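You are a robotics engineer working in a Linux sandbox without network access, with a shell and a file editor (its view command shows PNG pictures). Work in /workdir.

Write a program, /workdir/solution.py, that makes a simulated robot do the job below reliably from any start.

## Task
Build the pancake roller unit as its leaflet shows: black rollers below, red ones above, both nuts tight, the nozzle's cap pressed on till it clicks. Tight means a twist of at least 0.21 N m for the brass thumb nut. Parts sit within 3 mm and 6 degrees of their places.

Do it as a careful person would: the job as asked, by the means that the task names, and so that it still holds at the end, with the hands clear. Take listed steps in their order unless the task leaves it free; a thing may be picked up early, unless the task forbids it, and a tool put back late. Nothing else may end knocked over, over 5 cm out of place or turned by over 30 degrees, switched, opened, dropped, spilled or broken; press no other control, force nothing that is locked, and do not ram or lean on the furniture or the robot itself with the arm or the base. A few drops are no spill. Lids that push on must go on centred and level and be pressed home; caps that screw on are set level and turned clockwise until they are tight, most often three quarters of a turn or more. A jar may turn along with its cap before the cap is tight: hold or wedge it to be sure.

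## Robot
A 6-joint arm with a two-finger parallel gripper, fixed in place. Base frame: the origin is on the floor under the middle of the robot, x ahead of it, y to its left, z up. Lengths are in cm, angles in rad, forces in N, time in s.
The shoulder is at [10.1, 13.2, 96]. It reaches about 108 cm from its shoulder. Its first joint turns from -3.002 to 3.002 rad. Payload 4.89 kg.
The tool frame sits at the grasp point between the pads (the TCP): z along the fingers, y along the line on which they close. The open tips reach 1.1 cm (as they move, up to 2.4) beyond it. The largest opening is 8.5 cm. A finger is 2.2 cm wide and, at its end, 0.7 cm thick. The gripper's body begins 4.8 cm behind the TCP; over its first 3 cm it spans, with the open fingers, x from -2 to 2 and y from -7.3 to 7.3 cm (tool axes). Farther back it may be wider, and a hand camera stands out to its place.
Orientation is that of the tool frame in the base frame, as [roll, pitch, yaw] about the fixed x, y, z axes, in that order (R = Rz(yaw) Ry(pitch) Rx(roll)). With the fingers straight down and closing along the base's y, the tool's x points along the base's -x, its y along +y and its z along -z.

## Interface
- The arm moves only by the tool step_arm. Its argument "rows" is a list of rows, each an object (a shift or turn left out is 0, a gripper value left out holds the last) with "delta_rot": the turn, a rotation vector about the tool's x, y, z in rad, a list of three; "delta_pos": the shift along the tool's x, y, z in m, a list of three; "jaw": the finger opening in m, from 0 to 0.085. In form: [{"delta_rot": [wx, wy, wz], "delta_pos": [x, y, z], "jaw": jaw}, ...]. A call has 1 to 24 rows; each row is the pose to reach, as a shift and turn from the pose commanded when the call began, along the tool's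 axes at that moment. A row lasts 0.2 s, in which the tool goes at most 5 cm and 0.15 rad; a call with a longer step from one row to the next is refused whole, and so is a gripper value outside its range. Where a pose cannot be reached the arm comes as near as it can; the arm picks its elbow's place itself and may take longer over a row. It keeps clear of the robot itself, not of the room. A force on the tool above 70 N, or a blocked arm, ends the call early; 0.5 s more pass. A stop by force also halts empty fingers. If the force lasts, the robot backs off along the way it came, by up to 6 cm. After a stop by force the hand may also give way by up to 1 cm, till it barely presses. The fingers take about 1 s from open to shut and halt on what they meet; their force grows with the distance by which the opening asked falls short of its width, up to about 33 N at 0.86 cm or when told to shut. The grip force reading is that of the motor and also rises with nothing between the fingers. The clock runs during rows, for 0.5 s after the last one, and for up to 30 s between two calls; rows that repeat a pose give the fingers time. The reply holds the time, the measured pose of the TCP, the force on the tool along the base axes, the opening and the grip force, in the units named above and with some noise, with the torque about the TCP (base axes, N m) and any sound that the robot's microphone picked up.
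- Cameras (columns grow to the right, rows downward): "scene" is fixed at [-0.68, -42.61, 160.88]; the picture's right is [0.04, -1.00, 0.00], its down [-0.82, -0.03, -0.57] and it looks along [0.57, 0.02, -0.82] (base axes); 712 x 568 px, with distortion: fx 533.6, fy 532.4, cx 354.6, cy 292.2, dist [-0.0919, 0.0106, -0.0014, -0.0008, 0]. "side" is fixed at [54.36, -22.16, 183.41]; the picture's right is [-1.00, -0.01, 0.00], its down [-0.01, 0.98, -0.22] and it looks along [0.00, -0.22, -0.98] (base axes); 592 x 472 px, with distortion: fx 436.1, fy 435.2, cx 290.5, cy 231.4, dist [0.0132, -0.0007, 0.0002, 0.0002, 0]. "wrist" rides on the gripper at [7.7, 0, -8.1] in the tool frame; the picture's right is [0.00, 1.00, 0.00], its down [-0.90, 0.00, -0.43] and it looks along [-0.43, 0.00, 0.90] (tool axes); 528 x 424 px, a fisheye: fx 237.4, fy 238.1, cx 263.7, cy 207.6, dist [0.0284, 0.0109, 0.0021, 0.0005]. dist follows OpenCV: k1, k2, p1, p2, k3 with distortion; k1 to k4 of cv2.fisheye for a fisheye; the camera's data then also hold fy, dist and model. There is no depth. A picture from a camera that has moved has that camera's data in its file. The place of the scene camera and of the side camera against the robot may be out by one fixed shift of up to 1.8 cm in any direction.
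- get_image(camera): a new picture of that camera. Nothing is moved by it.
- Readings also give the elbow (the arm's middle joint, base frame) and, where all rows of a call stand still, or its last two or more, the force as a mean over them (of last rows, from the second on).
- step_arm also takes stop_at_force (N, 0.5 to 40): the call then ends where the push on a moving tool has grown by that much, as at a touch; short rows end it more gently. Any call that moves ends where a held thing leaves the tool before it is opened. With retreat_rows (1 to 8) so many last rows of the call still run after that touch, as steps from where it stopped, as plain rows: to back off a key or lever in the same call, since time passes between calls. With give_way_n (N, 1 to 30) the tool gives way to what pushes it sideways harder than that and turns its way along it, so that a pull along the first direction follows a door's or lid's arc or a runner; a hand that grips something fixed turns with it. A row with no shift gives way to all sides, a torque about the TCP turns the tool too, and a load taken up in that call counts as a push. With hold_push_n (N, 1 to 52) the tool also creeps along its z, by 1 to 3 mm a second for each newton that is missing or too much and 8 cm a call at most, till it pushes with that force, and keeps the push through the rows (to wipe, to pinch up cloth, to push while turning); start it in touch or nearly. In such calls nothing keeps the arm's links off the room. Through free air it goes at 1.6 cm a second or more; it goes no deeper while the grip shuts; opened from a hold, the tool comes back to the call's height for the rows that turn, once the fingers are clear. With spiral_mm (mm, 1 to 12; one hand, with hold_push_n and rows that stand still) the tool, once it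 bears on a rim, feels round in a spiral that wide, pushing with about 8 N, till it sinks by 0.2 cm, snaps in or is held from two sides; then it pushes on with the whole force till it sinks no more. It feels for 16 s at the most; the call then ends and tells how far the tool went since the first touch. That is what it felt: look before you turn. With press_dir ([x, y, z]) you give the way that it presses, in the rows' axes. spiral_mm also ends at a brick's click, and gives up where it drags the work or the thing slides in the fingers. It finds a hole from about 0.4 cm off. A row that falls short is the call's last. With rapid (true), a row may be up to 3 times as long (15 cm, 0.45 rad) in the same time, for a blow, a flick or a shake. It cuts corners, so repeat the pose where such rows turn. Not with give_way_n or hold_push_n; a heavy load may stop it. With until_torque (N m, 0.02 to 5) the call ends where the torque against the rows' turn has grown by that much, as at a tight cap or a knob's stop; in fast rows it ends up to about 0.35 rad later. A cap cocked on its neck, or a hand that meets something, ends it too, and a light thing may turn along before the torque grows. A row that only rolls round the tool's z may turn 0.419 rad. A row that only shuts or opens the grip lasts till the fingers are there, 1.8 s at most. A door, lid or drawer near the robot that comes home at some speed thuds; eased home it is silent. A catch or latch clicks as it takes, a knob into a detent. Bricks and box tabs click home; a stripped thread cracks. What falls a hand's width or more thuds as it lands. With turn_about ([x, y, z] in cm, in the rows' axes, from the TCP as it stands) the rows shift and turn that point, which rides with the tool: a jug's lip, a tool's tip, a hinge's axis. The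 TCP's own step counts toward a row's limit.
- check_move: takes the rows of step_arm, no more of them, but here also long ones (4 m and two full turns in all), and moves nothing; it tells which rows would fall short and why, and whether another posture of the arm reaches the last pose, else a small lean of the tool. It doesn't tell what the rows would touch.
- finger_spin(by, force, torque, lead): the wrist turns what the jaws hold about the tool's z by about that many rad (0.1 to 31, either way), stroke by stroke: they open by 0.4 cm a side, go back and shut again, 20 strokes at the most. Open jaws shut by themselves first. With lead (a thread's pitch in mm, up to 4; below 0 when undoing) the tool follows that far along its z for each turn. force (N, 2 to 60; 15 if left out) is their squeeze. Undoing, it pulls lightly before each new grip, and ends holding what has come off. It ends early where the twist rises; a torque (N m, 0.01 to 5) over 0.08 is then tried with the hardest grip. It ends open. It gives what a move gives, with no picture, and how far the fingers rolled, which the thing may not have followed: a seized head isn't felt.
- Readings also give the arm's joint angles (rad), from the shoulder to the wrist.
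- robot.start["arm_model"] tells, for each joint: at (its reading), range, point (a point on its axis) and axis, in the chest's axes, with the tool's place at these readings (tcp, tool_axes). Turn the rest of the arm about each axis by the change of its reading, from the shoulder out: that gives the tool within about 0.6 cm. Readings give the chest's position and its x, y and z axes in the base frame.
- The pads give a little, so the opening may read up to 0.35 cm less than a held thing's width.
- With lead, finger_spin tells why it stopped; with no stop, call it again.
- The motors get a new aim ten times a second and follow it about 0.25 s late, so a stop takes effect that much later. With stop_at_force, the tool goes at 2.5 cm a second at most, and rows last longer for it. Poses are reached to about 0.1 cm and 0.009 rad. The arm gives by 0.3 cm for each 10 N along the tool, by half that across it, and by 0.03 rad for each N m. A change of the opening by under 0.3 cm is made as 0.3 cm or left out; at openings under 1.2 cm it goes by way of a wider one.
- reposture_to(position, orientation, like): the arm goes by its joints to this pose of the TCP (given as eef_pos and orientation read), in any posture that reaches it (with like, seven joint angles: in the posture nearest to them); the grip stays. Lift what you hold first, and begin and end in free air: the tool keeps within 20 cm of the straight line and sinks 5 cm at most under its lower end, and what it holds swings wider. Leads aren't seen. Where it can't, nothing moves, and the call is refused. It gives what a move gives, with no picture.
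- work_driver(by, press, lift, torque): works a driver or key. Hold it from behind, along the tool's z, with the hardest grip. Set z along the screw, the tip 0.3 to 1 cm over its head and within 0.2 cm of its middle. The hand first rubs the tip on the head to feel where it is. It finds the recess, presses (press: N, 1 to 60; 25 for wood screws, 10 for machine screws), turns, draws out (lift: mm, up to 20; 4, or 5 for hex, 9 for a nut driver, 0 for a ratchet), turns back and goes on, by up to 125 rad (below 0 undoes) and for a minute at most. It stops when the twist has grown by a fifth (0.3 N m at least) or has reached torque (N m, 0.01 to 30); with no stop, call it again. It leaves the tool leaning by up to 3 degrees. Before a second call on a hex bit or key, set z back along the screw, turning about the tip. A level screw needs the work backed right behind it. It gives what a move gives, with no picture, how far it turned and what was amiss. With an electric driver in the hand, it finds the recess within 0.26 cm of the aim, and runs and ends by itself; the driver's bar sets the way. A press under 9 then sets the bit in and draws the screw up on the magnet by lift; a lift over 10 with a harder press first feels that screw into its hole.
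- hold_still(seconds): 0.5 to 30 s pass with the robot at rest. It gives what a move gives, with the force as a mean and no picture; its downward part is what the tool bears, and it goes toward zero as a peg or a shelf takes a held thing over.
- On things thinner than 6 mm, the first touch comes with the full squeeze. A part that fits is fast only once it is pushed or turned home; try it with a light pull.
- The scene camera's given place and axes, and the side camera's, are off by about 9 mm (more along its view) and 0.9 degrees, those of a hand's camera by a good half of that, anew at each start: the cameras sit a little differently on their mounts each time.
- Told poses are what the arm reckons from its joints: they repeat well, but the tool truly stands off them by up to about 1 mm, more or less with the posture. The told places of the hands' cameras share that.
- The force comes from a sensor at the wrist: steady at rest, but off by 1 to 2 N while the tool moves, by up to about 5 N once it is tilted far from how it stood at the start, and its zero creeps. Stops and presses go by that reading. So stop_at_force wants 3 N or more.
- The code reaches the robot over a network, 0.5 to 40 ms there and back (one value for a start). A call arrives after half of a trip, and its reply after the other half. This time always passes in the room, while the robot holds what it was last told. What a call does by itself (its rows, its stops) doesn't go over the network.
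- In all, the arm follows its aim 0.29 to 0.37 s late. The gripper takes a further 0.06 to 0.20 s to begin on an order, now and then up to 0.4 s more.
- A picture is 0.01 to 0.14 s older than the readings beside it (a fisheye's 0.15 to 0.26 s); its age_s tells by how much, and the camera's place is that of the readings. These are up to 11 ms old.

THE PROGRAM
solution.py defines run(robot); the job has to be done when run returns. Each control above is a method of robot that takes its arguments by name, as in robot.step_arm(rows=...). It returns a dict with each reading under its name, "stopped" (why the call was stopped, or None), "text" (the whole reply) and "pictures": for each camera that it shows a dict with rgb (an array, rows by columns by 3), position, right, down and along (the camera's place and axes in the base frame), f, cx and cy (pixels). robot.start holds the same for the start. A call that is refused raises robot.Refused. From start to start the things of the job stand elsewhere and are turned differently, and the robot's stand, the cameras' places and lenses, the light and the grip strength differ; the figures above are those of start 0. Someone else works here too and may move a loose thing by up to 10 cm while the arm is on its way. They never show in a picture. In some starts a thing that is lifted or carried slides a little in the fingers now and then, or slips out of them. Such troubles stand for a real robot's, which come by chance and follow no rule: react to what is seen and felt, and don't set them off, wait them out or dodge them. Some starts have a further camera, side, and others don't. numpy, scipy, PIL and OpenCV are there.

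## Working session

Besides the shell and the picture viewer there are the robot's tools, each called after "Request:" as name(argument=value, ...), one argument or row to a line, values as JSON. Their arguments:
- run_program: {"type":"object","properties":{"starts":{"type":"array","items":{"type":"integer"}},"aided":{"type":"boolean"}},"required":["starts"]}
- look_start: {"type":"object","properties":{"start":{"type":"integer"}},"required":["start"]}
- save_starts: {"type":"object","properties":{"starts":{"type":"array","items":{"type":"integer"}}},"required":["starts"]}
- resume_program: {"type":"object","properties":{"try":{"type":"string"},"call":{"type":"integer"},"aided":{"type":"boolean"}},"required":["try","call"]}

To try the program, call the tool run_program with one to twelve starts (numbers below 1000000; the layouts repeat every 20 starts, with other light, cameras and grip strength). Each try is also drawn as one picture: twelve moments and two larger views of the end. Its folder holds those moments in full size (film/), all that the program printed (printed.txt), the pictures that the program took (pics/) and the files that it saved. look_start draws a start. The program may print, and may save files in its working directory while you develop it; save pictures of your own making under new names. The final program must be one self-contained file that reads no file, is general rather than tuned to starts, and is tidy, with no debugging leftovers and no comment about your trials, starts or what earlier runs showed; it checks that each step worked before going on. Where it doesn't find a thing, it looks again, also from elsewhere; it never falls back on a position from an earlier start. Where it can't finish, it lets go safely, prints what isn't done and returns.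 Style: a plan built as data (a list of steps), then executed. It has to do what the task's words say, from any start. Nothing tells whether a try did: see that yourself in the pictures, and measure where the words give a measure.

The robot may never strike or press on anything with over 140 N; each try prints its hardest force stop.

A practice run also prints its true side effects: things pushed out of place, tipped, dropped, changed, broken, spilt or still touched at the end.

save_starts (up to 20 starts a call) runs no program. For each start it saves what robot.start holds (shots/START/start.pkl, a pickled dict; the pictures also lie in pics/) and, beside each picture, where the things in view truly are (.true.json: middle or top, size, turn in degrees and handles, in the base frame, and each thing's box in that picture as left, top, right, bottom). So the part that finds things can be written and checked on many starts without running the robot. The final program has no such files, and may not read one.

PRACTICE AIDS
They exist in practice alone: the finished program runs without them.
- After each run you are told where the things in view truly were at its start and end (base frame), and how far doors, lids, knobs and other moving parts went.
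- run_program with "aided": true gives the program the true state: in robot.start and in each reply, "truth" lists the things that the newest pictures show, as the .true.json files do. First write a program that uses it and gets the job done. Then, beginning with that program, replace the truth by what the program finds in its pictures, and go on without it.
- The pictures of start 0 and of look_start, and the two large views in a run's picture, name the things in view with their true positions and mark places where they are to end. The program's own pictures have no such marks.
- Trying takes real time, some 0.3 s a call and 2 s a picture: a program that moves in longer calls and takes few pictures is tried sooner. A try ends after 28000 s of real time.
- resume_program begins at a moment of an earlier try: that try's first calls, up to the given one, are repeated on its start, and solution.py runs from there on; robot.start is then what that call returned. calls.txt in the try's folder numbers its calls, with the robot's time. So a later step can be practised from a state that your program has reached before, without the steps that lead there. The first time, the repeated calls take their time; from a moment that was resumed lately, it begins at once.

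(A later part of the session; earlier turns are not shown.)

```bash
cd /workdir && cat src/e_fit.py src/f_arm.py src/g_grip.py
```

```text
@dataclass(eq=False)
class Body:
    shape: Shape
    pose: np.ndarray
    kind: Kind = None
    merit: float = 0.0


NEAR, WIDE = (3, 2, 1.5, 1, 1), (8, 6, 4, 3, 2, 1.5, 1, 1)  # pixels within which edges are sought, round by round
ON_BENCH, ASKEW = (2, 2, 1e-3, 1e-4, 1e-4, 0.3), (2, 2, 0.7, 1e-4, 0.1, 0.3)
IN_GRIP, SLID = (0.1, 0.03, 0.01, 0.004, 0.003, 0.006), (0.4, 0.03, 0.3, 0.004, 0.1, 0.006)
SEATED, COCKED = (0.2, 0.2, 0.01, 0.003, 0.003, 0.02), (0.3, 0.3, 0.3, 0.02, 0.05, 0.03)


def fit(body, views, slack=ON_BENCH, spreads=NEAR, others=(), mount=None, pivot=None):
    """Moves the body, and the views' mount if it is given, till the edges match.

    slack tells how far the body may shift and turn along the axes of the pivot,
    by default its own. The result is the share of its visible edges that the
    pictures then show.
    """
    pivot = body.pose if pivot is None else pivot
    in_pivot = inv(pivot) @ body.pose
    stiffness = np.r_[slack, [0.6] * 3 + [0.015] * 3 if mount is not None else [1e-6] * 6] ** -2.0
    moved, support = np.zeros(12), 0.0
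    hiding = [(other.shape, other.pose, 0.03) for other in others]
    for spread in spreads:
        found = [Edges(view, body.shape, body.pose, max(2, 2 * spread), hiding) for view in views]
        found = [edges for edges in found if edges.count]
        if sum(edges.count for edges in found) < 12:
            return 0.0
        gain = np.vstack([np.hstack([edges.by_body(pivot), edges.by_mount()]) for edges in found])
        offsets, weights = map(np.concatenate, zip(*[edges.peaks(spread) for edges in found]))
        step = np.zeros(12)
        for width in (1, 0.7, 0.5, 0.5, 0.5):
            w = weights / (1 + ((offsets - gain @ step) / (width * spread)) ** 2) ** 2 / spread ** 2
            step = np.linalg.solve(gain.T @ (w[:, None] * gain) + np.diag(stiffness),
                                   gain.T @ (w * offsets) - stiffness * moved)
        moved += step
        pivot = nudge(pivot, step[:6])
        body.pose = pivot @ in_pivot
        if mount is not None:
            mount[:] = nudge(mount, step[6:])
        support = np.mean(weights * (np.abs(offsets - gain @ step) < 0.8))
    return support


def measure(body, views, slacks, others=(), pivot=None):
    """Fits the body with ever more slack and reach, where that matches the pictures clearly better."""
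    start, best = body.pose, -1.0
    for slack, spreads in product(slacks, (NEAR, WIDE)):
        trial = Body(body.shape, start)
        support = fit(trial, views, slack, spreads, others, pivot=pivot)
        if support > best + 0.07:
            best, body.pose = support, trial.pose
    return best


# --------------------------------------------------------------- searching

CELL = 0.25


def square(half, step):
    """The points of a level grid round the origin."""
    line = np.arange(-round(half / step), round(half / step) + 1) * step
    return np.dstack([*np.meshgrid(line, line), np.zeros((len(line),) * 2)])


def chart(views, centre, half, colour, others):
    """Level maps of edge direction, of the colour, and of bare bench, over all views."""
    coarse = centre + square(half, 1.0)
    size = (len(coarse) - 1) * round(1 / CELL) + 1
    index = np.float32(np.dstack(np.meshgrid(*[np.arange(size) * CELL] * 2)))
    total = np.zeros((size, size, 5), np.float32)
    for view in views:
        seen = view.sees(coarse.reshape(-1, 3), [(o.shape, o.pose, -0.03) for o in others])
        sight = view.eye - coarse
        weight = seen.reshape(coarse.shape[:2]) * unit(sight)[..., 2] ** 3 * (30 / norm(sight)) ** 2
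        pixels, weight = (cv2.remap(np.float32(m), index, None, cv2.INTER_LINEAR)
                          for m in (view.project(coarse), weight))
        level = view.sample(pixels, cv2.GaussianBlur(np.sqrt(view.rgb + 20), (0, 0), 0.7))
        gx, gy = (cv2.Sobel(level, -1, *order, scale=1 / 8) for order in ((1, 0), (0, 1)))
        xx, yy, xy = ((a * b).mean(-1) for a, b in ((gx, gx), (gy, gy), (gx, gy)))
        soft = xx + yy + 0.2 ** 2
        total += weight[..., None] * np.dstack([
            (yy - xx) / soft, -2 * xy / soft, view.sample(pixels, view.likeness(colour)),
            view.sample(pixels, view.likeness((*GREY, ANY))), np.ones_like(soft)])
    return total[..., :4] / (total[..., 4:] + 0.03)


def stencil(kind, yaw):
    """What the maps of a chart should hold round a thing turned by yaw."""
    turn = pose(yaw=yaw)
    points, tangents, _ = kind.shape.samples(1000 * Z)
    depth, slope = (0.8, 0.6) if kind.period and not kind.upright.period else (0.06, 0.1)
    flat = (np.abs(points[:, 2] - kind.level) < depth) & (np.abs(tangents[:, 2]) < slope)
    points, tangents = apply(turn, points[flat]), apply(turn, tangents[flat])
    cells = square(norm(points[:, :2]).max() + 1.5, CELL)
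    layers = np.zeros(cells.shape[:2] + (4,), np.float32)
    column, row = np.round(points[:, :2] / CELL + len(cells) // 2).astype(int).T
    angle = 2 * np.arctan2(tangents[:, 1], tangents[:, 0])
    np.add.at(layers[..., :2], (row, column), np.c_[np.cos(angle), np.sin(angle)] / len(points))
    local = apply(inv(turn), cells.reshape(-1, 3)) + (kind.level - 0.05) * Z
    gap = kind.shape.distance(local).reshape(cells.shape[:2])
    inside, ring = gap <= 0, (gap > 0.6) & (gap < 1.4)
    layers[..., 2] = inside / inside.sum() - 0.5 * ring / ring.sum()
    layers[..., 3] = ring / ring.sum()
    return layers


def is_free(body, others):
    return clearance(body.shape, body.pose, others) > -0.27


def candidates(kind, views, centre, half, others):
    """Poses of a kind of thing on the bench, whose height centre gives, likeliest first."""
    half = round(half)
    centre = centre + kind.rest * Z
    maps = chart(views, centre + kind.level * Z, half, kind.colour, others)
    yaws = np.linspace(0, kind.period, int(kind.period * np.clip(kind.radius, 3, 12) / 0.6) + 1, endpoint=False)
    best, best_yaw = np.full(maps.shape[:2], -1.0), np.zeros(maps.shape[:2])
    for yaw in yaws:
        layers = stencil(kind, yaw)
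        along, across, colour, bare = (
            cv2.filter2D(maps[..., k], -1, layers[..., k], borderType=cv2.BORDER_CONSTANT) for k in range(4))
        score = along + across + colour - 2 * np.clip(0.5 - bare, 0, 1)
        best_yaw[score > best] = yaw
        best = np.maximum(best, score)
    rows, columns = np.nonzero(best == cv2.dilate(best, np.ones((5, 5))))
    for i in np.argsort(-best[rows, columns])[:300]:
        r, c = rows[i], columns[i]
        T = pose(centre + [c * CELL - half, r * CELL - half, 0], best_yaw[r, c])
        body = Body(kind.shape, T, kind, best[r, c])
        if is_free(body, others):
            yield body


def find(kinds, count, views, centre, half, others, slack=ON_BENCH):
    """Up to count things of these kinds that the views show within half of centre."""
    tried = []
    for kind in kinds:
        spare = 16 if kind.upright is NOZZLE else 6
        for body in islice(candidates(kind, views, centre, half, others), count + spare):
            turns = (0, np.pi) if kind.righted and kind.period > np.pi else (0,)
            tried += [replace(body, pose=body.pose @ pose(yaw=turn)) for turn in turns]
    for body in tried:
        support = fit(body, views, slack, NEAR[:-1], others)
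        body.merit = body.merit + 2 * support if support > 0.35 else 0
    found = []
    for body in sorted(tried, key=lambda body: -body.merit):
        if body.merit > body.kind.least and len(found) < count and is_free(body, others + found):
            found.append(body)
    return found


# --------------------------------------------------------------------- arm

SHOULDER = np.array([6.0, 0.0, 96.0])
SIDE_OFFSET, ARM_LENGTH, WRIST_LENGTH, HAND_LENGTH = 13.35, 81.0, 10.0, 24.2
WRIST_RADIUS, ROLL_LIMIT = 6.5, 2.95
ROW_SHIFT, ROW_TURN, CALL_ROWS = 4.0, 0.14, 20


class Trouble(Exception):
    """A step did not work as it should."""


class OutOfReach(Trouble):
    """The arm fell short of a pose."""


class Lost(Trouble):
    """A part is no longer where it was known to be."""

    def __init__(self, how, near):
        super().__init__(how)
        self.near = near


def wrist_frame(position, fingers):
    """The centre of the wrist, the arm's radial direction, and the wrist's axis."""
    centre = position - HAND_LENGTH * fingers - SHOULDER
    bearing = np.arctan2(centre[1], centre[0]) - np.arcsin(SIDE_OFFSET / max(norm(centre[:2]), 20))
    return centre, heading(bearing), unit(np.cross(fingers, heading(bearing + np.pi / 2)))


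def wrist_joints(T):
    """The middles of the wrist's three housings."""
    centre, radial, axis = wrist_frame(T[:3, 3], T[:3, 2])
    first = centre - WRIST_LENGTH * axis
    return SHOULDER + [centre, first, first - SIDE_OFFSET * np.cross(Z, radial)]


def spare_reach(T):
    centre, radial, axis = wrist_frame(T[:3, 3], T[:3, 2])
    centre = centre - WRIST_LENGTH * axis
    return ARM_LENGTH - np.hypot(centre @ radial, centre[2])


def roll_of(T):
    """The angle of the last joint."""
    axis = wrist_frame(T[:3, 3], T[:3, 2])[2]
    return np.arctan2(np.cross(T[:3, 0], axis) @ T[:3, 2], -axis @ T[:3, 0])


def reachable(T, spare=0.0):
    return spare_reach(T) >= spare and abs(roll_of(T)) <= ROLL_LIMIT


def drawn_in(T):
    """The pose T, moved towards the shoulder if the arm is too short for it."""
    for _ in range(4):
        T = shifted(T, min(spare_reach(T), 0) * unit((T[:3, 3] - SHOULDER) * [1, 1, 0]))
    return T


def straight(a, b, step=ROW_SHIFT):
    """Poses from a to b along a line."""
    change = inv(a) @ b
    shift, turn = change[:3, 3], rotvec_of(change)
    count = int(max(norm(shift) / step, norm(turn) / ROW_TURN)) + 1
    return [a @ pose(shift * k / count, rotvec=turn * k / count) for k in range(1, count + 1)]


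def joined(poses, step=ROW_SHIFT):
    return [T for a, b in zip(poses, poses[1:]) for T in straight(a, b, step)]


def nearest(poses, T):
    return min(poses, key=lambda other: norm((other - T)[:3, 3]))


def upward(T, height):
    """Poses from T up by height, drawn in where the arm is too short."""
    return [T] + [drawn_in(shifted(T, h * Z)) for h in np.linspace(0, height, int(height / 2.5) + 2)[1:]]


def sweep(a, b):
    """Poses from a to b that turn the way which keeps the last joint off its stop."""
    short, paths = wrap(yaw_of(b) - yaw_of(a)), []
    for turn in (short, short - np.copysign(2 * np.pi, short)):
        lean = rotvec_of(inv(a) @ pose(yaw=-turn) @ b)
        count = int(max(norm((b - a)[:3, 3]) / 3.3, (abs(turn) + norm(lean)) / 0.13)) + 1
        path = []
        for t in np.linspace(0, 1, count + 1):
            T = pose(yaw=t * turn) @ a @ pose(rotvec=t * lean)
            T[:3, 3] = (a + t * (b - a))[:3, 3]
            path.append(drawn_in(T))
        paths.append(path)
    return min(paths, key=lambda path: np.abs(np.diff([roll_of(T) for T in path])).max() > np.pi)


def fan(centre, depths, widths):
    """Rows of points before and behind centre as seen from the shoulder, in a zigzag."""
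    offset = centre - SHOULDER
    distances, bearing = np.maximum(norm(offset[:2]) + np.array(depths), 38), np.arctan2(offset[1], offset[0])
    return np.array([SHOULDER + distance * heading(bearing + width / distance)
                     for row, distance in enumerate(distances) for width in widths[::(-1) ** row]])


class Arm:
    """Moves the hand to poses in the base frame and keeps its last readings."""

    def __init__(self, robot):
        self.robot, self.sounds = robot, []
        self.read(robot.start)
        self.aim = self.pose

    def read(self, reply):
        self.reply = reply
        self.pose = pose(reply["eef_pos"], rotvec=Rotation.from_euler("xyz", reply["orientation"]).as_rotvec())
        self.opening = reply["grip_width"]
        self.sounds += [reply["heard"]] if reply.get("heard") else []
        return reply

    def follow(self, path, jaw=None, rest=0, **options):
        """Runs through the poses; False if the arm was stopped on the way."""
        path = path + path[-1:] * rest
        while path:
            count = len(path) if len(path) <= CALL_ROWS + rest and len(path) <= 22 else CALL_ROWS
            chunk, path = path[:count], path[count:]
            changes = [inv(self.aim) @ T for T in chunk]
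            rows = [{"delta_pos": (T[:3, 3] / 100).tolist(), "delta_rot": rotvec_of(T).tolist()}
                    for T in changes]
            if jaw is not None:
                rows[0]["jaw"] = float(jaw) / 100
            reply = self.read(self.robot.step_arm(rows=rows, **options))
            if reply["stopped"] or "out of reach" in reply["text"]:
                on_line = "row's line" in (reply["stopped"] or "")
                self.aim = nearest(straight(self.aim, chunk[-1], 0.01), self.pose) if on_line else self.pose
                return False
            self.aim = chunk[-1]
        return True



# ------------------------------------------------------------------- grips

SLANTS = (0, 0.15, -0.15, 0.3, -0.3, 0.45, -0.45, 0.6, -0.6)
SKEWS = (0, 0.35, -0.35, 0.7, -0.7)


@dataclass(eq=False)
class Grip:
    """How a kind of part is taken."""
    width: float
    tips: float  # height of the fingertips' lowest corner in the part
    offsets: tuple = (0.0,)  # where along the part it may be taken
    play: float = 1.4  # how much wider the fingers come down
    release: float = 0.8  # how much wider they leave it
    squeeze: float = 0.9
    yaw: float = 0.0  # of the tool's x in the part
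    pitches: tuple = SLANTS

    def tool(self, offset, pitch):
        """The tool's pose in the part."""
        tips = (offset, 0, self.tips + abs(np.sin(pitch)))
        return hand_pose(tips, self.yaw, pitch) @ pose(-tip_reach(self.width) * Z)


def fallen_grips(width, tips=0.25, offset=0.0, squeeze=0.9):
    """Grips that lean towards a fallen part's top, and plain ones to move it first."""
    return [Grip(width, tips, (offset,), squeeze=squeeze, pitches=(0.96, 1.1, 0.6, 0)),
            Grip(width, tips, (offset / 2,), squeeze=squeeze, pitches=(-0.6, -0.47), yaw=np.pi)]


GRIPS = {
    PAN: [Grip(0.6, 0.6, (1.3,), play=2.0)],
    BLACK: [Grip(3.6, -0.7, (0, 1, -1, 2, -2), play=1.2)],
    RED: [Grip(3.6, -0.7, (0, 1, -1, 2, -2), play=1.2)],
    SPACER: [Grip(1.7, 1.75), Grip(2.2, 1.5, yaw=np.pi / 2)],
    WIPER: [Grip(1.2, 1.95, (0, 1.5, -1.5, 3, -3), release=0.4)],
    KEEPER: [Grip(1.8, 0.2, (0, 1.5, -1.5, 4, -4, 7, -7))],
    BRIDGE: [Grip(3.4, 0.2, (0, 2, -2, 4, -4))],
    NUT: [Grip(2.8, 0.5)],
    NOZZLE: [Grip(2.94, 2.3, play=1.0)],
    CAP: [Grip(2.34, 0.5, squeeze=0.4)],
    SPACER_ON_EDGE: fallen_grips(1.7),
    SPACER_ON_FACE: fallen_grips(2.2),
    WIPER_ON_END: fallen_grips(1.2, tips=6.0),
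    WIPER_ON_SIDE: fallen_grips(2.7, tips=0.15, offset=0.3),
    NUT_ON_SIDE: fallen_grips(2.8),
    NUT_LEANING: fallen_grips(2.8),
    NUT_UPSIDE_DOWN: fallen_grips(2.8, tips=0.15, offset=0.5),
    NOZZLE_ON_SIDE: fallen_grips(2.94),
    NOZZLE_LEANING: fallen_grips(2.94, tips=0.4),
    CAP_ON_SIDE: fallen_grips(2.34, squeeze=0.4),
    CAP_UPSIDE_DOWN: fallen_grips(2.34, offset=0.4, squeeze=0.4),
}


@dataclass(eq=False)
class Hold:
    """A way to take one part: the hand's pose and opening, and its pose in the part once shut."""
    grip: Grip
    hand: np.ndarray
    opening: float
    tool: np.ndarray
    gets_on: bool  # whether it serves to seat the part, or to stand it up if it has fallen


def stances(kind):
    return [stance for stance in GRIPS if stance.upright is kind]


def twins(kind, T):
    """The poses in which a part looks as it does at T."""
    count = round(2 * np.pi / kind.period) if kind.period else 24
    return [T @ pose(yaw=2 * np.pi * k / count) for k in range(count)]


def lowest(shape, T):
    return apply(T, shape.hull)[:, 2].min()


# ------------------------------------------------------------------- bench

class Bench:
    """What is known of the bench and the things on it, and how the hand gets at them."""

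    def __init__(self, height):
        self.height = height
        self.frame, self.worktop = None, None
        self.fixed, self.loose, self.built = [], [], []

    @property
    def bodies(self):
        return ([self.frame] if self.frame else []) + self.fixed + self.loose + self.built

    @property
    def middle(self):
        return self.frame.pose[:3, 3]

    def others(self, part):
        return [body for body in self.bodies if body is not part]

    def parts(self, kind):
        """The loose parts of a kind, upright or fallen, nearest first."""
        return sorted((body for body in self.loose if body.kind.upright is kind),
                      key=lambda body: norm(body.pose[:2, 3] - SHOULDER[:2]))

    def seat(self, step):
        return self.frame.pose @ step.seat

    def carried(self, body, T):
        """A copy of a body of the unit, as it lies when the frame is at T."""
        return replace(body, pose=T @ inv(self.frame.pose) @ body.pose)

    def place_frame(self, T):
        for body in self.built:
            body.pose = self.carried(body, T).pose
        self.frame.pose = T

    def mark_worktop(self):
        """The stretch of bench that the things stand on."""
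        feet = np.vstack([apply(body.pose, body.shape.hull) for body in self.loose + [self.frame]])
        outline = cv2.convexHull(np.float32(feet[:, :2]))[:, 0]
        self.worktop = Shape().prism(outline, (X, Y, Z), self.height - 20, self.height + 20, False)

    def effort(self, hand, opening, rise, others, leeway=0.0):
        """How awkward it is to bring the hand straight down by rise to a pose; leeway relaxes the margins."""
        shape, joints = hand_shape(round(opening, 1)), wrist_joints(hand)
        if not all(reachable(T, 0.3 - leeway) for T in (hand, shifted(hand, rise * Z))):
            return np.inf
        room = min(other.shape.distance(apply(inv(other.pose), joints)).min() for other in others)
        if min(room, joints[:, 2].min() - self.height) < WRIST_RADIUS - 3 * leeway:
            return np.inf
        gap = min(clearance(shape, T, others) for T in upward(hand, 7.4))
        if min(gap, lowest(shape, hand) - self.height) < 0.05 - leeway:
            return np.inf
        return 2 * max(0, 0.8 - gap) + 0.03 * roll_of(hand) ** 2

    def easiest(self, kind, T, tool, *conditions):
        """The least effort among the twins of T, and that twin."""
        return min(((self.effort(twin @ tool, *conditions), twin) for twin in twins(kind, T)),
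                   key=lambda option: option[0])

    def sequel(self, part, grip, tool, step):
        """The effort of seating a part that is held so, or of standing a fallen one up."""
        opening = grip.width + grip.release
        if part.kind.righted:
            return 0 if lowest(hand_shape(round(opening, 1)), inv(part.kind.fall) @ tool) > 0.15 else np.inf
        seat = shifted(self.seat(step), step.short * Z)
        return self.easiest(part.kind, seat, tool, opening, step.rise, self.others(part))[0]

    def choose_hold(self, part, step=None):
        """The easiest way to take a part, and one that gets it on if the step is given.

        Without a step the fingers may also come down askew and turn a bar as they shut.
        """
        others = self.others(part)
        skews = SKEWS if step is None and part.kind in (KEEPER, BRIDGE, WIPER) else (0,)
        options = [(2 * abs(pitch) + 0.25 * abs(offset) + 5 * abs(skew), grip, offset, pitch, skew)
                   for grip in GRIPS[part.kind] for offset, pitch, skew in product(grip.offsets, grip.pitches, skews)]
        least, best = np.inf, None
        for cost, grip, offset, pitch, skew in sorted(options, key=lambda option: option[0]):
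            if cost >= least:
                break
            tool = grip.tool(offset, pitch)
            turn = pose(offset * X, skew) @ pose(-offset * X)
            opening = (grip.width + 2.2 * abs(np.sin(skew))) / np.cos(skew) + grip.play
            pick, twin = self.easiest(part.kind, part.pose, turn @ tool, opening, 2.5, others)
            cost += pick + (np.inf if skew and clearance(part.shape, twin @ turn, others) < 0.5 else 0)
            if cost < least and step:
                cost += self.sequel(part, grip, tool, step)
            if cost < least:
                least, best = cost, Hold(grip, twin @ turn @ tool, opening, tool, step is not None)
        return best

    def free_spots(self, part):
        """Places where the part can be put down, handiest first; a roller goes back in the rack."""
        if part.kind.rest:
            yield from (body.pose for body in self.fixed if body.kind is None
                        and clearance(part.shape, body.pose, self.loose) > 0)
            return
        points = (self.middle + square(42, 2.0)).reshape(-1, 3)
        room = np.min([body.shape.distance(apply(inv(body.pose), points + 0.5 * Z)) for body in self.bodies], 0)
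        room = np.minimum(room, 3 - self.worktop.distance(points))
        merit = np.minimum(room, 9) - 0.15 * abs(norm((points - SHOULDER)[:, :2]) - 65)
        for i, yaw in product(np.argsort(-merit)[:80], np.arange(4 if part.kind.period else 1) * np.pi / 4):
            T = pose(points[i], yaw)
            if self.worktop.distance(apply(T, part.shape.hull)).max() < 0 and clearance(part.shape, T, self.bodies) > 1:
                yield T

    def resting_place(self, part, hold, step):
        """Where to put a held part down: if possible, where a grip that gets it on can be taken."""
        opening, possible = hold.grip.width + hold.grip.play, []
        for spot in self.free_spots(part):
            cost, twin = self.easiest(part.kind, shifted(spot, 0.3 * Z), hold.tool, opening, 2.5, self.bodies)
            twin = shifted(twin, -0.3 * Z)
            if cost < 1.5 and (not step or self.choose_hold(Body(part.shape, twin, part.kind), step)):
                return twin
            possible.append((cost, twin))
        cost, twin = min(possible, key=lambda option: option[0], default=(np.inf, None))
        if cost == np.inf:
            raise Trouble("there is no free place to put it down")
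        return twin
```

```bash
cd /workdir && cat src/h_job.py src/i_plan.py
```

```text
# --------------------------------------------------------------------- job

BENCH_GUESS = 74.0
CRUISE, HOVER, GAP, LEEWAY = 17.5, 4.0, 0.6, 0.3
REACH_ROUND_FRAME = 58
NUT_TWIST, NUT_PITCH = 0.3, 1.0
SEARCH_ORDER = (RED, BLACK, SPACER, WIPER, CAP, NUT, BRIDGE, PAN, KEEPER, STAND, NOZZLE)


class Job:
    """The skills that build the unit."""

    def __init__(self, robot):
        self.robot, self.arm, self.bench = robot, Arm(robot), Bench(BENCH_GUESS)
        self.mount = np.eye(4)
        self.held, self.hold = None, None
        self.last_seen = None  # where to look for a part that has gone astray

    # ---- moving

    def follow(self, path, jaw=None, rest=0, **options):
        """Runs through the poses and checks that what was held still is."""
        arrived = self.arm.follow(path, jaw, rest, **options)
        if self.held and jaw is None and self.arm.opening < self.hold.opening - 0.25:
            self.held = None
            raise Lost("it slipped out of the fingers", (self.arm.pose @ inv(self.hold.tool))[:3, 3])
        return arrived

    def move(self, path, jaw=None, rest=0):
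        if not self.follow(joined([self.arm.aim] + path), jaw, rest):
            why = self.arm.reply["stopped"]
            raise Trouble(f"the arm was {why}") if why else OutOfReach("a pose was out of reach")

    def load(self, hand):
        """The shapes that move with the hand, and their poses."""
        shapes = [(hand_shape(round(self.arm.opening, 1)), hand)]
        return shapes + ([(self.held.shape, hand @ inv(self.hold.tool))] if self.held else [])

    def rise(self, hand):
        """Poses from hand up to where it and its load pass over the unit."""
        bottom = min(lowest(shape, T) for shape, T in self.load(hand))
        return upward(hand, max(0.0, self.bench.height + CRUISE - bottom))

    def travel(self, target, jaw=None):
        """Up, across and down to the target, round the leaflet if need be."""
        up, down = self.rise(self.arm.aim), self.rise(target)
        tall = [body for body in self.bench.fixed if body.kind is LEAFLET]
        routes = [sweep(up[-1], down[-1])]
        for back in (5, 10, 20):
            a, b = (shifted(T, back * unit((SHOULDER - T[:3, 3]) * [1, 1, 0])) for T in (up[-1], down[-1]))
            routes.append(sweep(a, b))
        across = max(routes, key=lambda route: min(
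            [1.5] + [clearance(shape, T, tall) for hand in route for shape, T in self.load(hand)]))
        if jaw is not None and len(up) > 2:
            self.move(up[1:])
            up = up[-1:]
        self.move(up[1:] + across + down[::-1], jaw, rest=1)

    def lift(self, height):
        self.move(upward(self.arm.aim, max(height, 0.0))[1:], rest=1)

    def lower(self, target, force, step=0.4):
        """Comes straight down to the target unless something is in the way; the height that is left."""
        path = upward(target, max(0.0, self.arm.aim[2, 3] - target[2, 3]))[::-1]
        if norm((path[0] - self.arm.aim)[:3, 3]) > 0.3:
            self.move(path[:1], rest=1)
        self.follow(joined([self.arm.aim] + path, step), rest=1, stop_at_force=force)
        return self.arm.pose[2, 3] - target[2, 3]

    def set_jaw(self, opening):
        self.follow([self.arm.aim], np.clip(opening, 0, 8.5), rest=5)

    # ---- looking

    def look(self):
        view = View(self.robot.get_image(camera="wrist")["pictures"]["wrist"], self.mount)
        view.blockers = [(hand_shape(round(self.arm.opening, 1), False), self.arm.pose, 0.1)]
        view.blockers += [(shape, T, 0.2) for shape, T in self.load(self.arm.pose)[1:]]
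        return view

    def scan(self, points, height=25):
        """Views from above the points of the bench, or from as near to that as is free."""
        views = []
        for point in points:
            outward = unit((point - SHOULDER) * [1, 1, 0])
            place = np.r_[(point + 7 * outward)[:2], self.bench.height + height]
            hand = drawn_in(hand_pose(place, np.arctan2(-outward[1], -outward[0]), -0.17))
            while clearance(hand_shape(8.5), hand, self.bench.fixed) < 2.5:
                hand = shifted(hand, -2 * outward)
            with suppress(OutOfReach):
                self.travel(hand, None if self.held or self.arm.opening > 8 else 8.5)
                views.append(self.look())
        return views

    def sight_frame(self):
        """Roughly where the scene camera shows the frame's walls; else where that camera looks."""
        view = View(self.robot.start["pictures"]["scene"])
        ahead = view.eye + view.pose[:3, 2] * (self.bench.height + 6 - view.eye[2]) / view.pose[2, 2]
        points = ahead + square(50, 0.5)
        walls = view.likeness(((-0.3, -0.08), (-0.1, 0.05), (-9, 0.4)))
        share = cv2.GaussianBlur(view.sample(view.project(points), walls) * view.shows(points), (0, 0), 10)
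        share *= norm((points - SHOULDER)[..., :2]) < 92
        return points[np.unravel_index(share.argmax(), share.shape)] if share.max() > 0.1 else ahead

    def find_frame(self, views, centre, half):
        """Finds the frame and, along with it, a first estimate of the camera's mount."""
        start = self.mount.copy()
        for body in islice(candidates(FRAME, views, np.r_[centre[:2], self.bench.height], half, []), 3):
            if fit(body, views, spreads=WIDE, mount=self.mount) > 0.45:
                self.bench.frame = body
                return True
            self.mount[:] = start
        return False

    def fit_mount(self, views):
        return fit(self.bench.frame, views, spreads=WIDE, mount=self.mount)

    def calibrate(self, views):
        """Fits the camera's mount and the frame to views from all sides, and feels for its height."""
        frame = self.bench.frame
        hands = [hand_pose(self.bench.middle + (CRUISE + 1.5) * Z - 3 * heading(yaw), yaw)
                 for yaw in yaw_of(frame.pose) + 0.3 + np.arange(4) * np.pi / 2]
        for hand in sorted(hands, key=roll_of):
            roll = roll_of(hand)
            self.travel(hand @ pose(yaw=np.clip(roll, -2.8, 2.8) - roll))
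            views.append(self.look())
        self.fit_mount(views)
        turned = Body(FRAME.shape, frame.pose @ pose(yaw=np.pi))
        if fit(turned, views) > fit(frame, views):
            frame.pose = turned.pose
        self.feel_height()
        if self.fit_mount(views) < 0.5:
            raise Trouble("the frame could not be measured")

    def feel_height(self):
        """Touches the top of a wall with the shut fingertips."""
        spots = [self.bench.frame.pose @ hand_pose((-7.2, y * WALL_Y, WALL_TOP + tip_reach(0)), yaw)
                 for y in SIDES for yaw in (0, np.pi)]
        spot = min(spots, key=lambda T: abs(roll_of(T)) + 9 * (not reachable(shifted(T, 3 * Z))))
        self.travel(shifted(spot, 2.5 * Z), 0)
        left = self.lower(shifted(spot, -2 * Z), 3, 0.12)
        if not 0.2 < left < 4:
            raise Trouble("the frame's wall was not felt where it was seen")
        self.bench.height += left - 2
        for body in self.bench.bodies:
            body.pose = shifted(body.pose, (left - 2) * Z)

    def survey(self):
        """Finds the frame, the leaflet and the parts."""
        bench, centre = self.bench, self.sight_frame()
        views = self.scan(fan(centre, (-28,), (-42, -21, 0, 20, 40)))
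        if not self.find_frame(views, centre, 30):
            views += self.scan(fan(centre, (-15,), (60, 30, 10, -10, -30, -50)))
            if not self.find_frame(views, centre, 60):
                raise Trouble("the frame was not found")
        views += self.scan(fan(bench.middle, (-9,), (40, 20, 0, -20, -40)))
        self.fit_mount(views)
        bench.fixed = find([LEAFLET], 1, views, bench.middle, REACH_ROUND_FRAME, [bench.frame])
        views += self.scan(fan(bench.middle, (10,), (-44, -24, 0, 18, 36)))
        self.calibrate(views)
        bench.fixed = find([LEAFLET], 1, views, bench.middle, REACH_ROUND_FRAME, [bench.frame])
        for kind in SEARCH_ORDER:
            self.take_stock([kind], views, bench.middle, REACH_ROUND_FRAME)
        bench.fixed += [Body(cradle_shape(), body.pose) for body in bench.loose if body.kind.rest]
        bench.mark_worktop()

    def take_stock(self, kinds, views, centre, half, slack=ON_BENCH):
        """Adds the things of one sort, in any of these stances, that were missing and that the views show."""
        bench, sort = self.bench, kinds[0].upright
        wanted = max(1, sum(step.kind is sort for step in PLAN))
        missing = wanted - sum(body.kind is not None and body.kind.upright is sort for body in bench.bodies)
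        others = [body for body in bench.bodies if body.kind or not sort.rest]
        found = find(kinds, missing, views, np.r_[centre[:2], bench.height], half, others, slack)
        (bench.loose if sort in GRIPS else bench.fixed).extend(found)
        return found

    def search_near(self, kind, point):
        """Takes stock anew of one kind round a point; whether one more of it was found than was known."""
        bench, known = self.bench, self.bench.parts(kind)
        views = self.scan(fan(point, (-7, 5), (-7, 7)), CRUISE + 3)
        bench.loose = [body for body in bench.loose if body not in known or norm(body.pose[:2, 3] - point[:2]) > 14]
        self.take_stock(stances(kind), views, point, 18 + kind.radius, ASKEW if kind.rest else ON_BENCH)
        return len(bench.parts(kind)) > len(known)

    def search(self, kind, point=None):
        """Looks for a missing part, first round a point and then all over the bench."""
        bench = self.bench
        if point is not None and self.search_near(kind, point):
            return
        points = fan(bench.middle, (-28, -10, 8, 24), (-48, -28, -9, 9, 28, 48))
        views = self.scan(points[bench.worktop.distance(points * [1, 1, 0] + bench.height * Z) < 10])
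        for body in self.take_stock(stances(kind), views, bench.middle, REACH_ROUND_FRAME):
            self.search_near(kind, body.pose[:3, 3])

    def track_frame(self, view):
        """Corrects the frame's place by a view; False if it is not about where it was."""
        frame = Body(FRAME.shape, self.bench.frame.pose)
        if measure(frame, [view], [(0.3, 0.3, 0.02, 1e-4, 1e-4, 0.02)], self.bench.others(self.bench.frame)) < 0.4:
            return False
        self.bench.place_frame(frame.pose)
        return True

    def find_frame_again(self):
        bench = self.bench
        views = self.scan(fan(bench.middle, (-14, 0), (-12, 12)))
        for body in islice(candidates(FRAME, views, bench.middle, 28, []), 5):
            if (inv(body.pose) @ bench.frame.pose)[0, 0] < 0:
                body.pose = body.pose @ pose(yaw=np.pi)
            if fit(body, views, spreads=WIDE, others=[bench.carried(part, body.pose) for part in bench.built]) > 0.45:
                bench.place_frame(body.pose)
                return

    # ---- taking

    def plan_hold(self, step):
        """The nearest part for the step that the hand can get at, and how."""
        if self.last_seen is not None or not self.bench.parts(step.kind):
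            point, self.last_seen = self.last_seen, None
            self.search(step.kind, point)
        if not self.bench.parts(step.kind):
            raise Trouble("it was not found")
        for purpose, part in product((step, None), self.bench.parts(step.kind)):
            if hold := self.bench.choose_hold(part, purpose):
                return part, hold
        raise Trouble("the hand cannot get at it")

    def take(self, step):
        """Picks up a part of the step's kind."""
        part, hold = self.plan_hold(step)
        hover = max(HOVER, part.shape.hull[:, 2].max() - hold.grip.tips + 1.5)
        self.travel(upward(hold.hand, hover)[-1], hold.opening)
        self.bench.loose.remove(part)
        before = part.pose
        if measure(part, [self.look()], [ON_BENCH], self.bench.bodies) < 0.4:
            raise Lost("it was not where it had been seen", before[:3, 3])
        change = part.pose @ inv(before) if part.kind.period else pose((part.pose - before)[:3, 3])
        self.grasp(part, replace(hold, hand=change @ hold.hand))

    def grasp(self, part, hold):
        """Comes down round a part, shuts the fingers, and checks by feel and sight that they have it."""
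        place = part.pose[:3, 3]
        if self.lower(hold.hand, 6) > 0.3:
            raise Lost("the fingers met something on the way down", place)
        self.set_jaw(hold.grip.width - hold.grip.squeeze)
        miss = inv(hold.hand) @ self.arm.pose
        tool = hold.tool @ pose(miss[:3, 3] * [1, 0, 1], rotvec=rotvec_of(miss) * Y)
        self.held, self.hold = part, replace(hold, tool=tool, opening=self.arm.opening)
        if abs(self.arm.opening + 0.03 - hold.grip.width) > 0.22 or self.sight_held()[1] < 0.3:
            self.held = None
            self.set_jaw(hold.opening)
            raise Lost("the fingers did not close on it as planned", place)

    def sight_held(self):
        """Measures how the held part lies in the fingers, where it may slide; the view and its support."""
        view, part, hand = self.look(), self.held, self.arm.pose
        unhindered = copy(view)
        unhindered.blockers = view.blockers[:1]
        part.pose = hand @ inv(self.hold.tool)
        pads = hand @ pose((tip_reach(self.arm.opening) - 0.5) * Z)
        support = measure(part, [unhindered], (IN_GRIP, SLID), pivot=pads)
        if support >= 0.3:
            self.hold.tool = inv(part.pose) @ hand
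        return view, support

    def let_go(self, into):
        """Opens the fingers a little and counts the part to a list."""
        part, grip = self.held, self.hold.grip
        part.pose = self.arm.pose @ inv(self.hold.tool)
        self.held = None
        into.append(part)
        self.set_jaw(grip.width + grip.release)
        return part

    def set_down(self, step=None):
        """Puts the held part on the bench, and rights it on the way if it had fallen over."""
        part, hold = self.held, self.hold
        righting = part.kind.righted and hold.gets_on
        if righting:
            hold.tool, hold.gets_on = inv(part.kind.fall) @ hold.tool, False
            part.kind, part.shape = part.kind.righted, part.kind.righted.shape
        spot = self.bench.resting_place(part, hold, step)
        self.travel(upward(spot @ hold.tool, 5.5)[-1])
        self.sight_held()
        self.lower(shifted(spot @ hold.tool, 1.0 * Z), 4)
        self.lower(shifted(spot @ hold.tool, -0.5 * Z), 3, 0.1)
        self.let_go(self.bench.loose)
        part.pose = spot
        self.set_jaw(hold.grip.width + hold.grip.play)
        if righting and not part.kind.upright.period:
            self.bench.loose.remove(part)
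            self.last_seen = spot[:3, 3]

    def fetch(self, step):
        """Ends with a part for the step in a grip that suits its seat."""
        for _ in range(6):
            if self.held:
                self.set_down(step)
            self.take(step)
            if self.hold.gets_on and self.held.kind is step.kind:
                return
        raise Trouble("no grip suits its seat")

    # ---- fitting

    def feel_in(self, force):
        """Feels round for the way in, and pushes the part down as far as it goes."""
        down = -self.arm.aim[2, :3]
        self.follow([self.arm.aim], rest=1, hold_push_n=force, spiral_mm=4, press_dir=down.tolist())
        self.arm.aim = self.arm.pose

    def insert(self, step):
        """Brings the held part over its seat, aims by sight, and lowers it by touch."""
        bench, hold = self.bench, self.hold
        conditions = hold.grip.width + hold.grip.release, step.rise, bench.bodies, LEEWAY
        seat = shifted(bench.seat(step), step.short * Z)
        turn = inv(seat) @ bench.easiest(step.kind, seat, hold.tool, *conditions)[1]

        def hand(height):
            return shifted(bench.seat(step) @ turn @ hold.tool, (step.short + height) * Z)

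        self.travel(upward(hand(step.rise), 2.5)[-1])
        self.lower(hand(step.rise), step.force)
        for attempt in range(4):
            view, support = self.sight_held()
            if not self.track_frame(view):
                self.find_frame_again()
                raise Trouble("the frame was not where it had been seen")
            if support < 0.3 or bench.effort(hand(0), *conditions) == np.inf:
                raise Trouble("it has slid too far in the fingers")
            self.move([hand(step.rise)])
            left = self.lower(hand(-0.1), step.force, 0.3) - 0.1
            if left > 0.25 + step.proud and not step.short and (attempt or step.kind.radius < 3):
                self.feel_in(10)
                left = self.arm.pose[2, 3] - hand(0)[2, 3]
            if left < 0.25 + step.proud:
                return
            self.lift(step.rise - left)
        raise Trouble("it does not go in")

    def inspect(self, step, part, proud=0.0):
        """Looks at a part that was left in the unit; what is amiss with it, if anything."""
        bench = self.bench
        self.lift(min(step.rise, 4) + 2.5)
        views = [self.look()]
        self.track_frame(views[0])
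        seats = twins(part.kind, shifted(bench.seat(step), proud * Z))
        part.pose = seat = min(seats, key=lambda T: norm(rotvec_of(inv(T) @ part.pose)))
        if measure(part, views, (SEATED, COCKED), bench.others(part)) < 0.4:
            above, part.pose = self.arm.aim, seat
            views = self.scan(fan(seat[:3, 3], (-4,), (-6, 6)), CRUISE + 3)
            self.travel(above)
            if measure(part, views, (SEATED, COCKED), bench.others(part)) < 0.35:
                part.pose = seat
                return "it is not seen in its seat"
        if np.abs(apply(part.pose, part.shape.hull) - apply(seat, part.shape.hull))[:, 2].max() > 0.5:
            return "it is not down in its seat"
        if norm((part.pose - seat)[:2, 3]) > step.play:
            return "it is off the middle of its seat"
        return None

    def put_in(self, step):
        """Seats a part for the step, and takes it out and seats it again while it sits badly."""
        self.fetch(step)
        for attempt in range(3):
            self.arm.sounds.clear()
            self.insert(step)
            part, hold = self.let_go(self.bench.built), self.hold
            fault = self.inspect(step, part, step.proud)
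            if not fault:
                return part
            print(f"{step.kind.name}: {fault}")
            self.bench.built.remove(part)
            opening = hold.grip.width + hold.grip.release
            self.grasp(part, replace(hold, hand=part.pose @ hold.tool, opening=opening))
        raise Trouble("it does not sit right")

    def dropped_in(self, step, point):
        """The part that was lost at the point, if it fell into its seat."""
        part = Body(step.kind.shape, self.bench.seat(step), step.kind)
        if norm(point[:2] - part.pose[:2, 3]) < 2 and not self.inspect(step, part, step.proud):
            self.bench.built.append(part)
            return part
        return None

    # ---- finishing

    def upright_over(self, point, opening, yaws=np.arange(24) * np.pi / 12):
        """Brings the hand, fingers down, to 2.5 cm over where its tips are at the point."""
        bench = self.bench
        hands = [hand_pose(point + tip_reach(opening) * Z, yaw) for yaw in yaws]
        hand = min(hands, key=lambda T: bench.effort(T, opening, 2.5, bench.fixed + [bench.frame])
                   + norm(rotvec_of(inv(T) @ self.arm.aim)) / 20)
        self.lift(max(point[2] + 5, bench.height + CRUISE) - self.arm.aim[2, 3])
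        self.move(sweep(self.arm.aim, shifted(hand, max(2.5, self.arm.aim[2, 3] - hand[2, 3]) * Z)), opening)
        self.move([shifted(hand, 2.5 * Z)], rest=1)
        return hand

    def centre(self, step, wiper):
        """Pushes the wiper along its slots, by the end that sticks out, if it is off the middle."""
        frame = self.bench.frame.pose
        offset = (inv(frame) @ wiper.pose)[1, 3]
        if abs(offset) > 0.15:
            outward = np.sign(offset) * frame[:3, 1]
            point = apply(frame, (WIPER_X, 0, WALL_TOP - 1.0)) + (WIPER_END + FINGER_HALF + 1.2) * outward
            hand = self.upright_over(point, 0, yaw_of(frame) + np.array(SIDES) * np.pi / 2)
            self.lower(hand, 5)
            self.follow(straight(hand, shifted(hand, -1.2 * outward), 0.1), rest=2, stop_at_force=6)
            self.move([hand])
            self.lift(3)
            self.move([shifted(self.arm.aim, -(WIPER_END + FINGER_HALF + 1.2) * outward)], 4)

    def tighten(self, step, nut):
        """Spins a nut down its stud until the twist is reached."""
        grip = GRIPS[NUT][0]
        hand = self.upright_over(nut.pose[:3, 3] + grip.tips * Z, grip.width + 1.2)
        self.track_frame(self.look())
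        hand[:2, 3] = self.bench.seat(step)[:2, 3]
        self.move([shifted(hand, 2 * Z)])
        for _ in range(8):
            self.lower(hand, 6)
            reply = self.arm.read(self.robot.finger_spin(by=31, force=15, torque=NUT_TWIST, lead=NUT_PITCH))
            self.arm.aim = self.arm.pose
            if "rose to the torque" in (reply["stopped"] or ""):
                return
            hand = hand_pose(np.r_[hand[:2, 3], self.arm.pose[2, 3]], yaw_of(self.arm.pose))
        raise Trouble("the nut does not come tight")

    def snap_on(self, step, cap):
        """Presses the cap with the shut fingertips, harder and harder, until it clicks."""
        hand = self.upright_over(self.bench.seat(step)[:3, 3] + (CAP_TOP + step.proud) * Z, 0)
        self.lower(shifted(hand, -0.6 * Z), 4, 0.15)
        for _ in range(25):
            if "snap" in self.arm.sounds:
                self.lift(0.5)
                self.set_jaw(GRIPS[CAP][0].width + 1)
                return
            if self.arm.reply["force"][2] > 55:
                break
            self.move([shifted(self.arm.aim, -0.2 * Z)], rest=2)
        raise Trouble("the cap does not click")

    def build(self, step):
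        """Does one step of the plan, and starts it over after a mishap."""
        for _ in range(8):
            try:
                part = self.last_seen is not None and self.dropped_in(step, self.last_seen) or self.put_in(step)
                break
            except Trouble as trouble:
                print(f"{step.kind.name}: {trouble}")
                self.last_seen = trouble.near if isinstance(trouble, Lost) else self.last_seen
        else:
            raise Trouble("it could not be put in")
        self.last_seen = None
        if step.finish:
            step.finish(self, step, part)
            if fault := self.inspect(step, part):
                print(f"{step.kind.name}: in doubt, as {fault}")

    def stand_clear(self):
        """Puts down what is still held, and lifts the hand off the work."""
        if self.held:
            with suppress(Lost):
                self.set_down()
        self.move(self.rise(self.arm.aim)[1:])
        self.lift(5)


# -------------------------------------------------------------------- plan

@dataclass(eq=False)
class Step:
    kind: Kind
    seat: np.ndarray  # the part's place in the frame
    entry: float  # the height in the frame at which its origin first meets the unit
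    finish: object = None  # what is done once it is there
    short: float = 0.0  # how far above its seat the hand has to leave it
    proud: float = 0.0  # how far above its seat it may stop before it is finished
    play: float = 0.4  # how far off the middle of its seat it may be seen
    force: float = 6.0  # the push at which the part counts as stopped

    @property
    def rise(self):
        """How far above its seat the part is aimed."""
        return self.entry - self.seat[2, 3] - self.short + GAP


ACROSS = np.pi / 2
PLAN = [
    Step(PAN, pose((0, 0, FLOOR), ACROSS), STUD_TOP, play=0.2),
    *[Step(BLACK, pose((x * ROLLER_X, 0, 5.05), ACROSS), WALL_TOP + 0.5) for x in SIDES],
    *[Step(SPACER, pose((x * ROLLER_X, y * WALL_Y, 5.55)), WALL_TOP) for x in SIDES for y in SIDES],
    *[Step(RED, pose((x * ROLLER_X, 0, 9.25), ACROSS), WALL_TOP + 0.5) for x in SIDES],
    Step(WIPER, pose((WIPER_X, 0, 7.05), ACROSS), WALL_TOP, Job.centre, short=1.9, play=0.8),
    *[Step(KEEPER, pose((0, y * WALL_Y, WALL_TOP)), STUD_TOP) for y in SIDES],
    Step(BRIDGE, pose((0, 0, 10.85), ACROSS), STUD_TOP),
    *[Step(NUT, pose((0, y * WALL_Y, 11.85)), STUD_TOP, Job.tighten, proud=0.7) for y in SIDES],
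    Step(NOZZLE, pose((0, 0, 9.75)), 11.85),
    Step(CAP, pose((0, 0, 13.15)), 14.55, Job.snap_on, proud=0.3),
]


def run(robot):
    job, done = Job(robot), 0
    try:
        job.survey()
        for step in PLAN:
            job.build(step)
            done += 1
    except (Trouble, robot.Refused) as trouble:
        print(f"Stopped: {trouble}. Not done:", ", ".join(step.kind.name for step in PLAN[done:]))
    try:
        job.stand_clear()
    except (Trouble, robot.Refused) as trouble:
        print(f"The hand is not clear: {trouble}")
```

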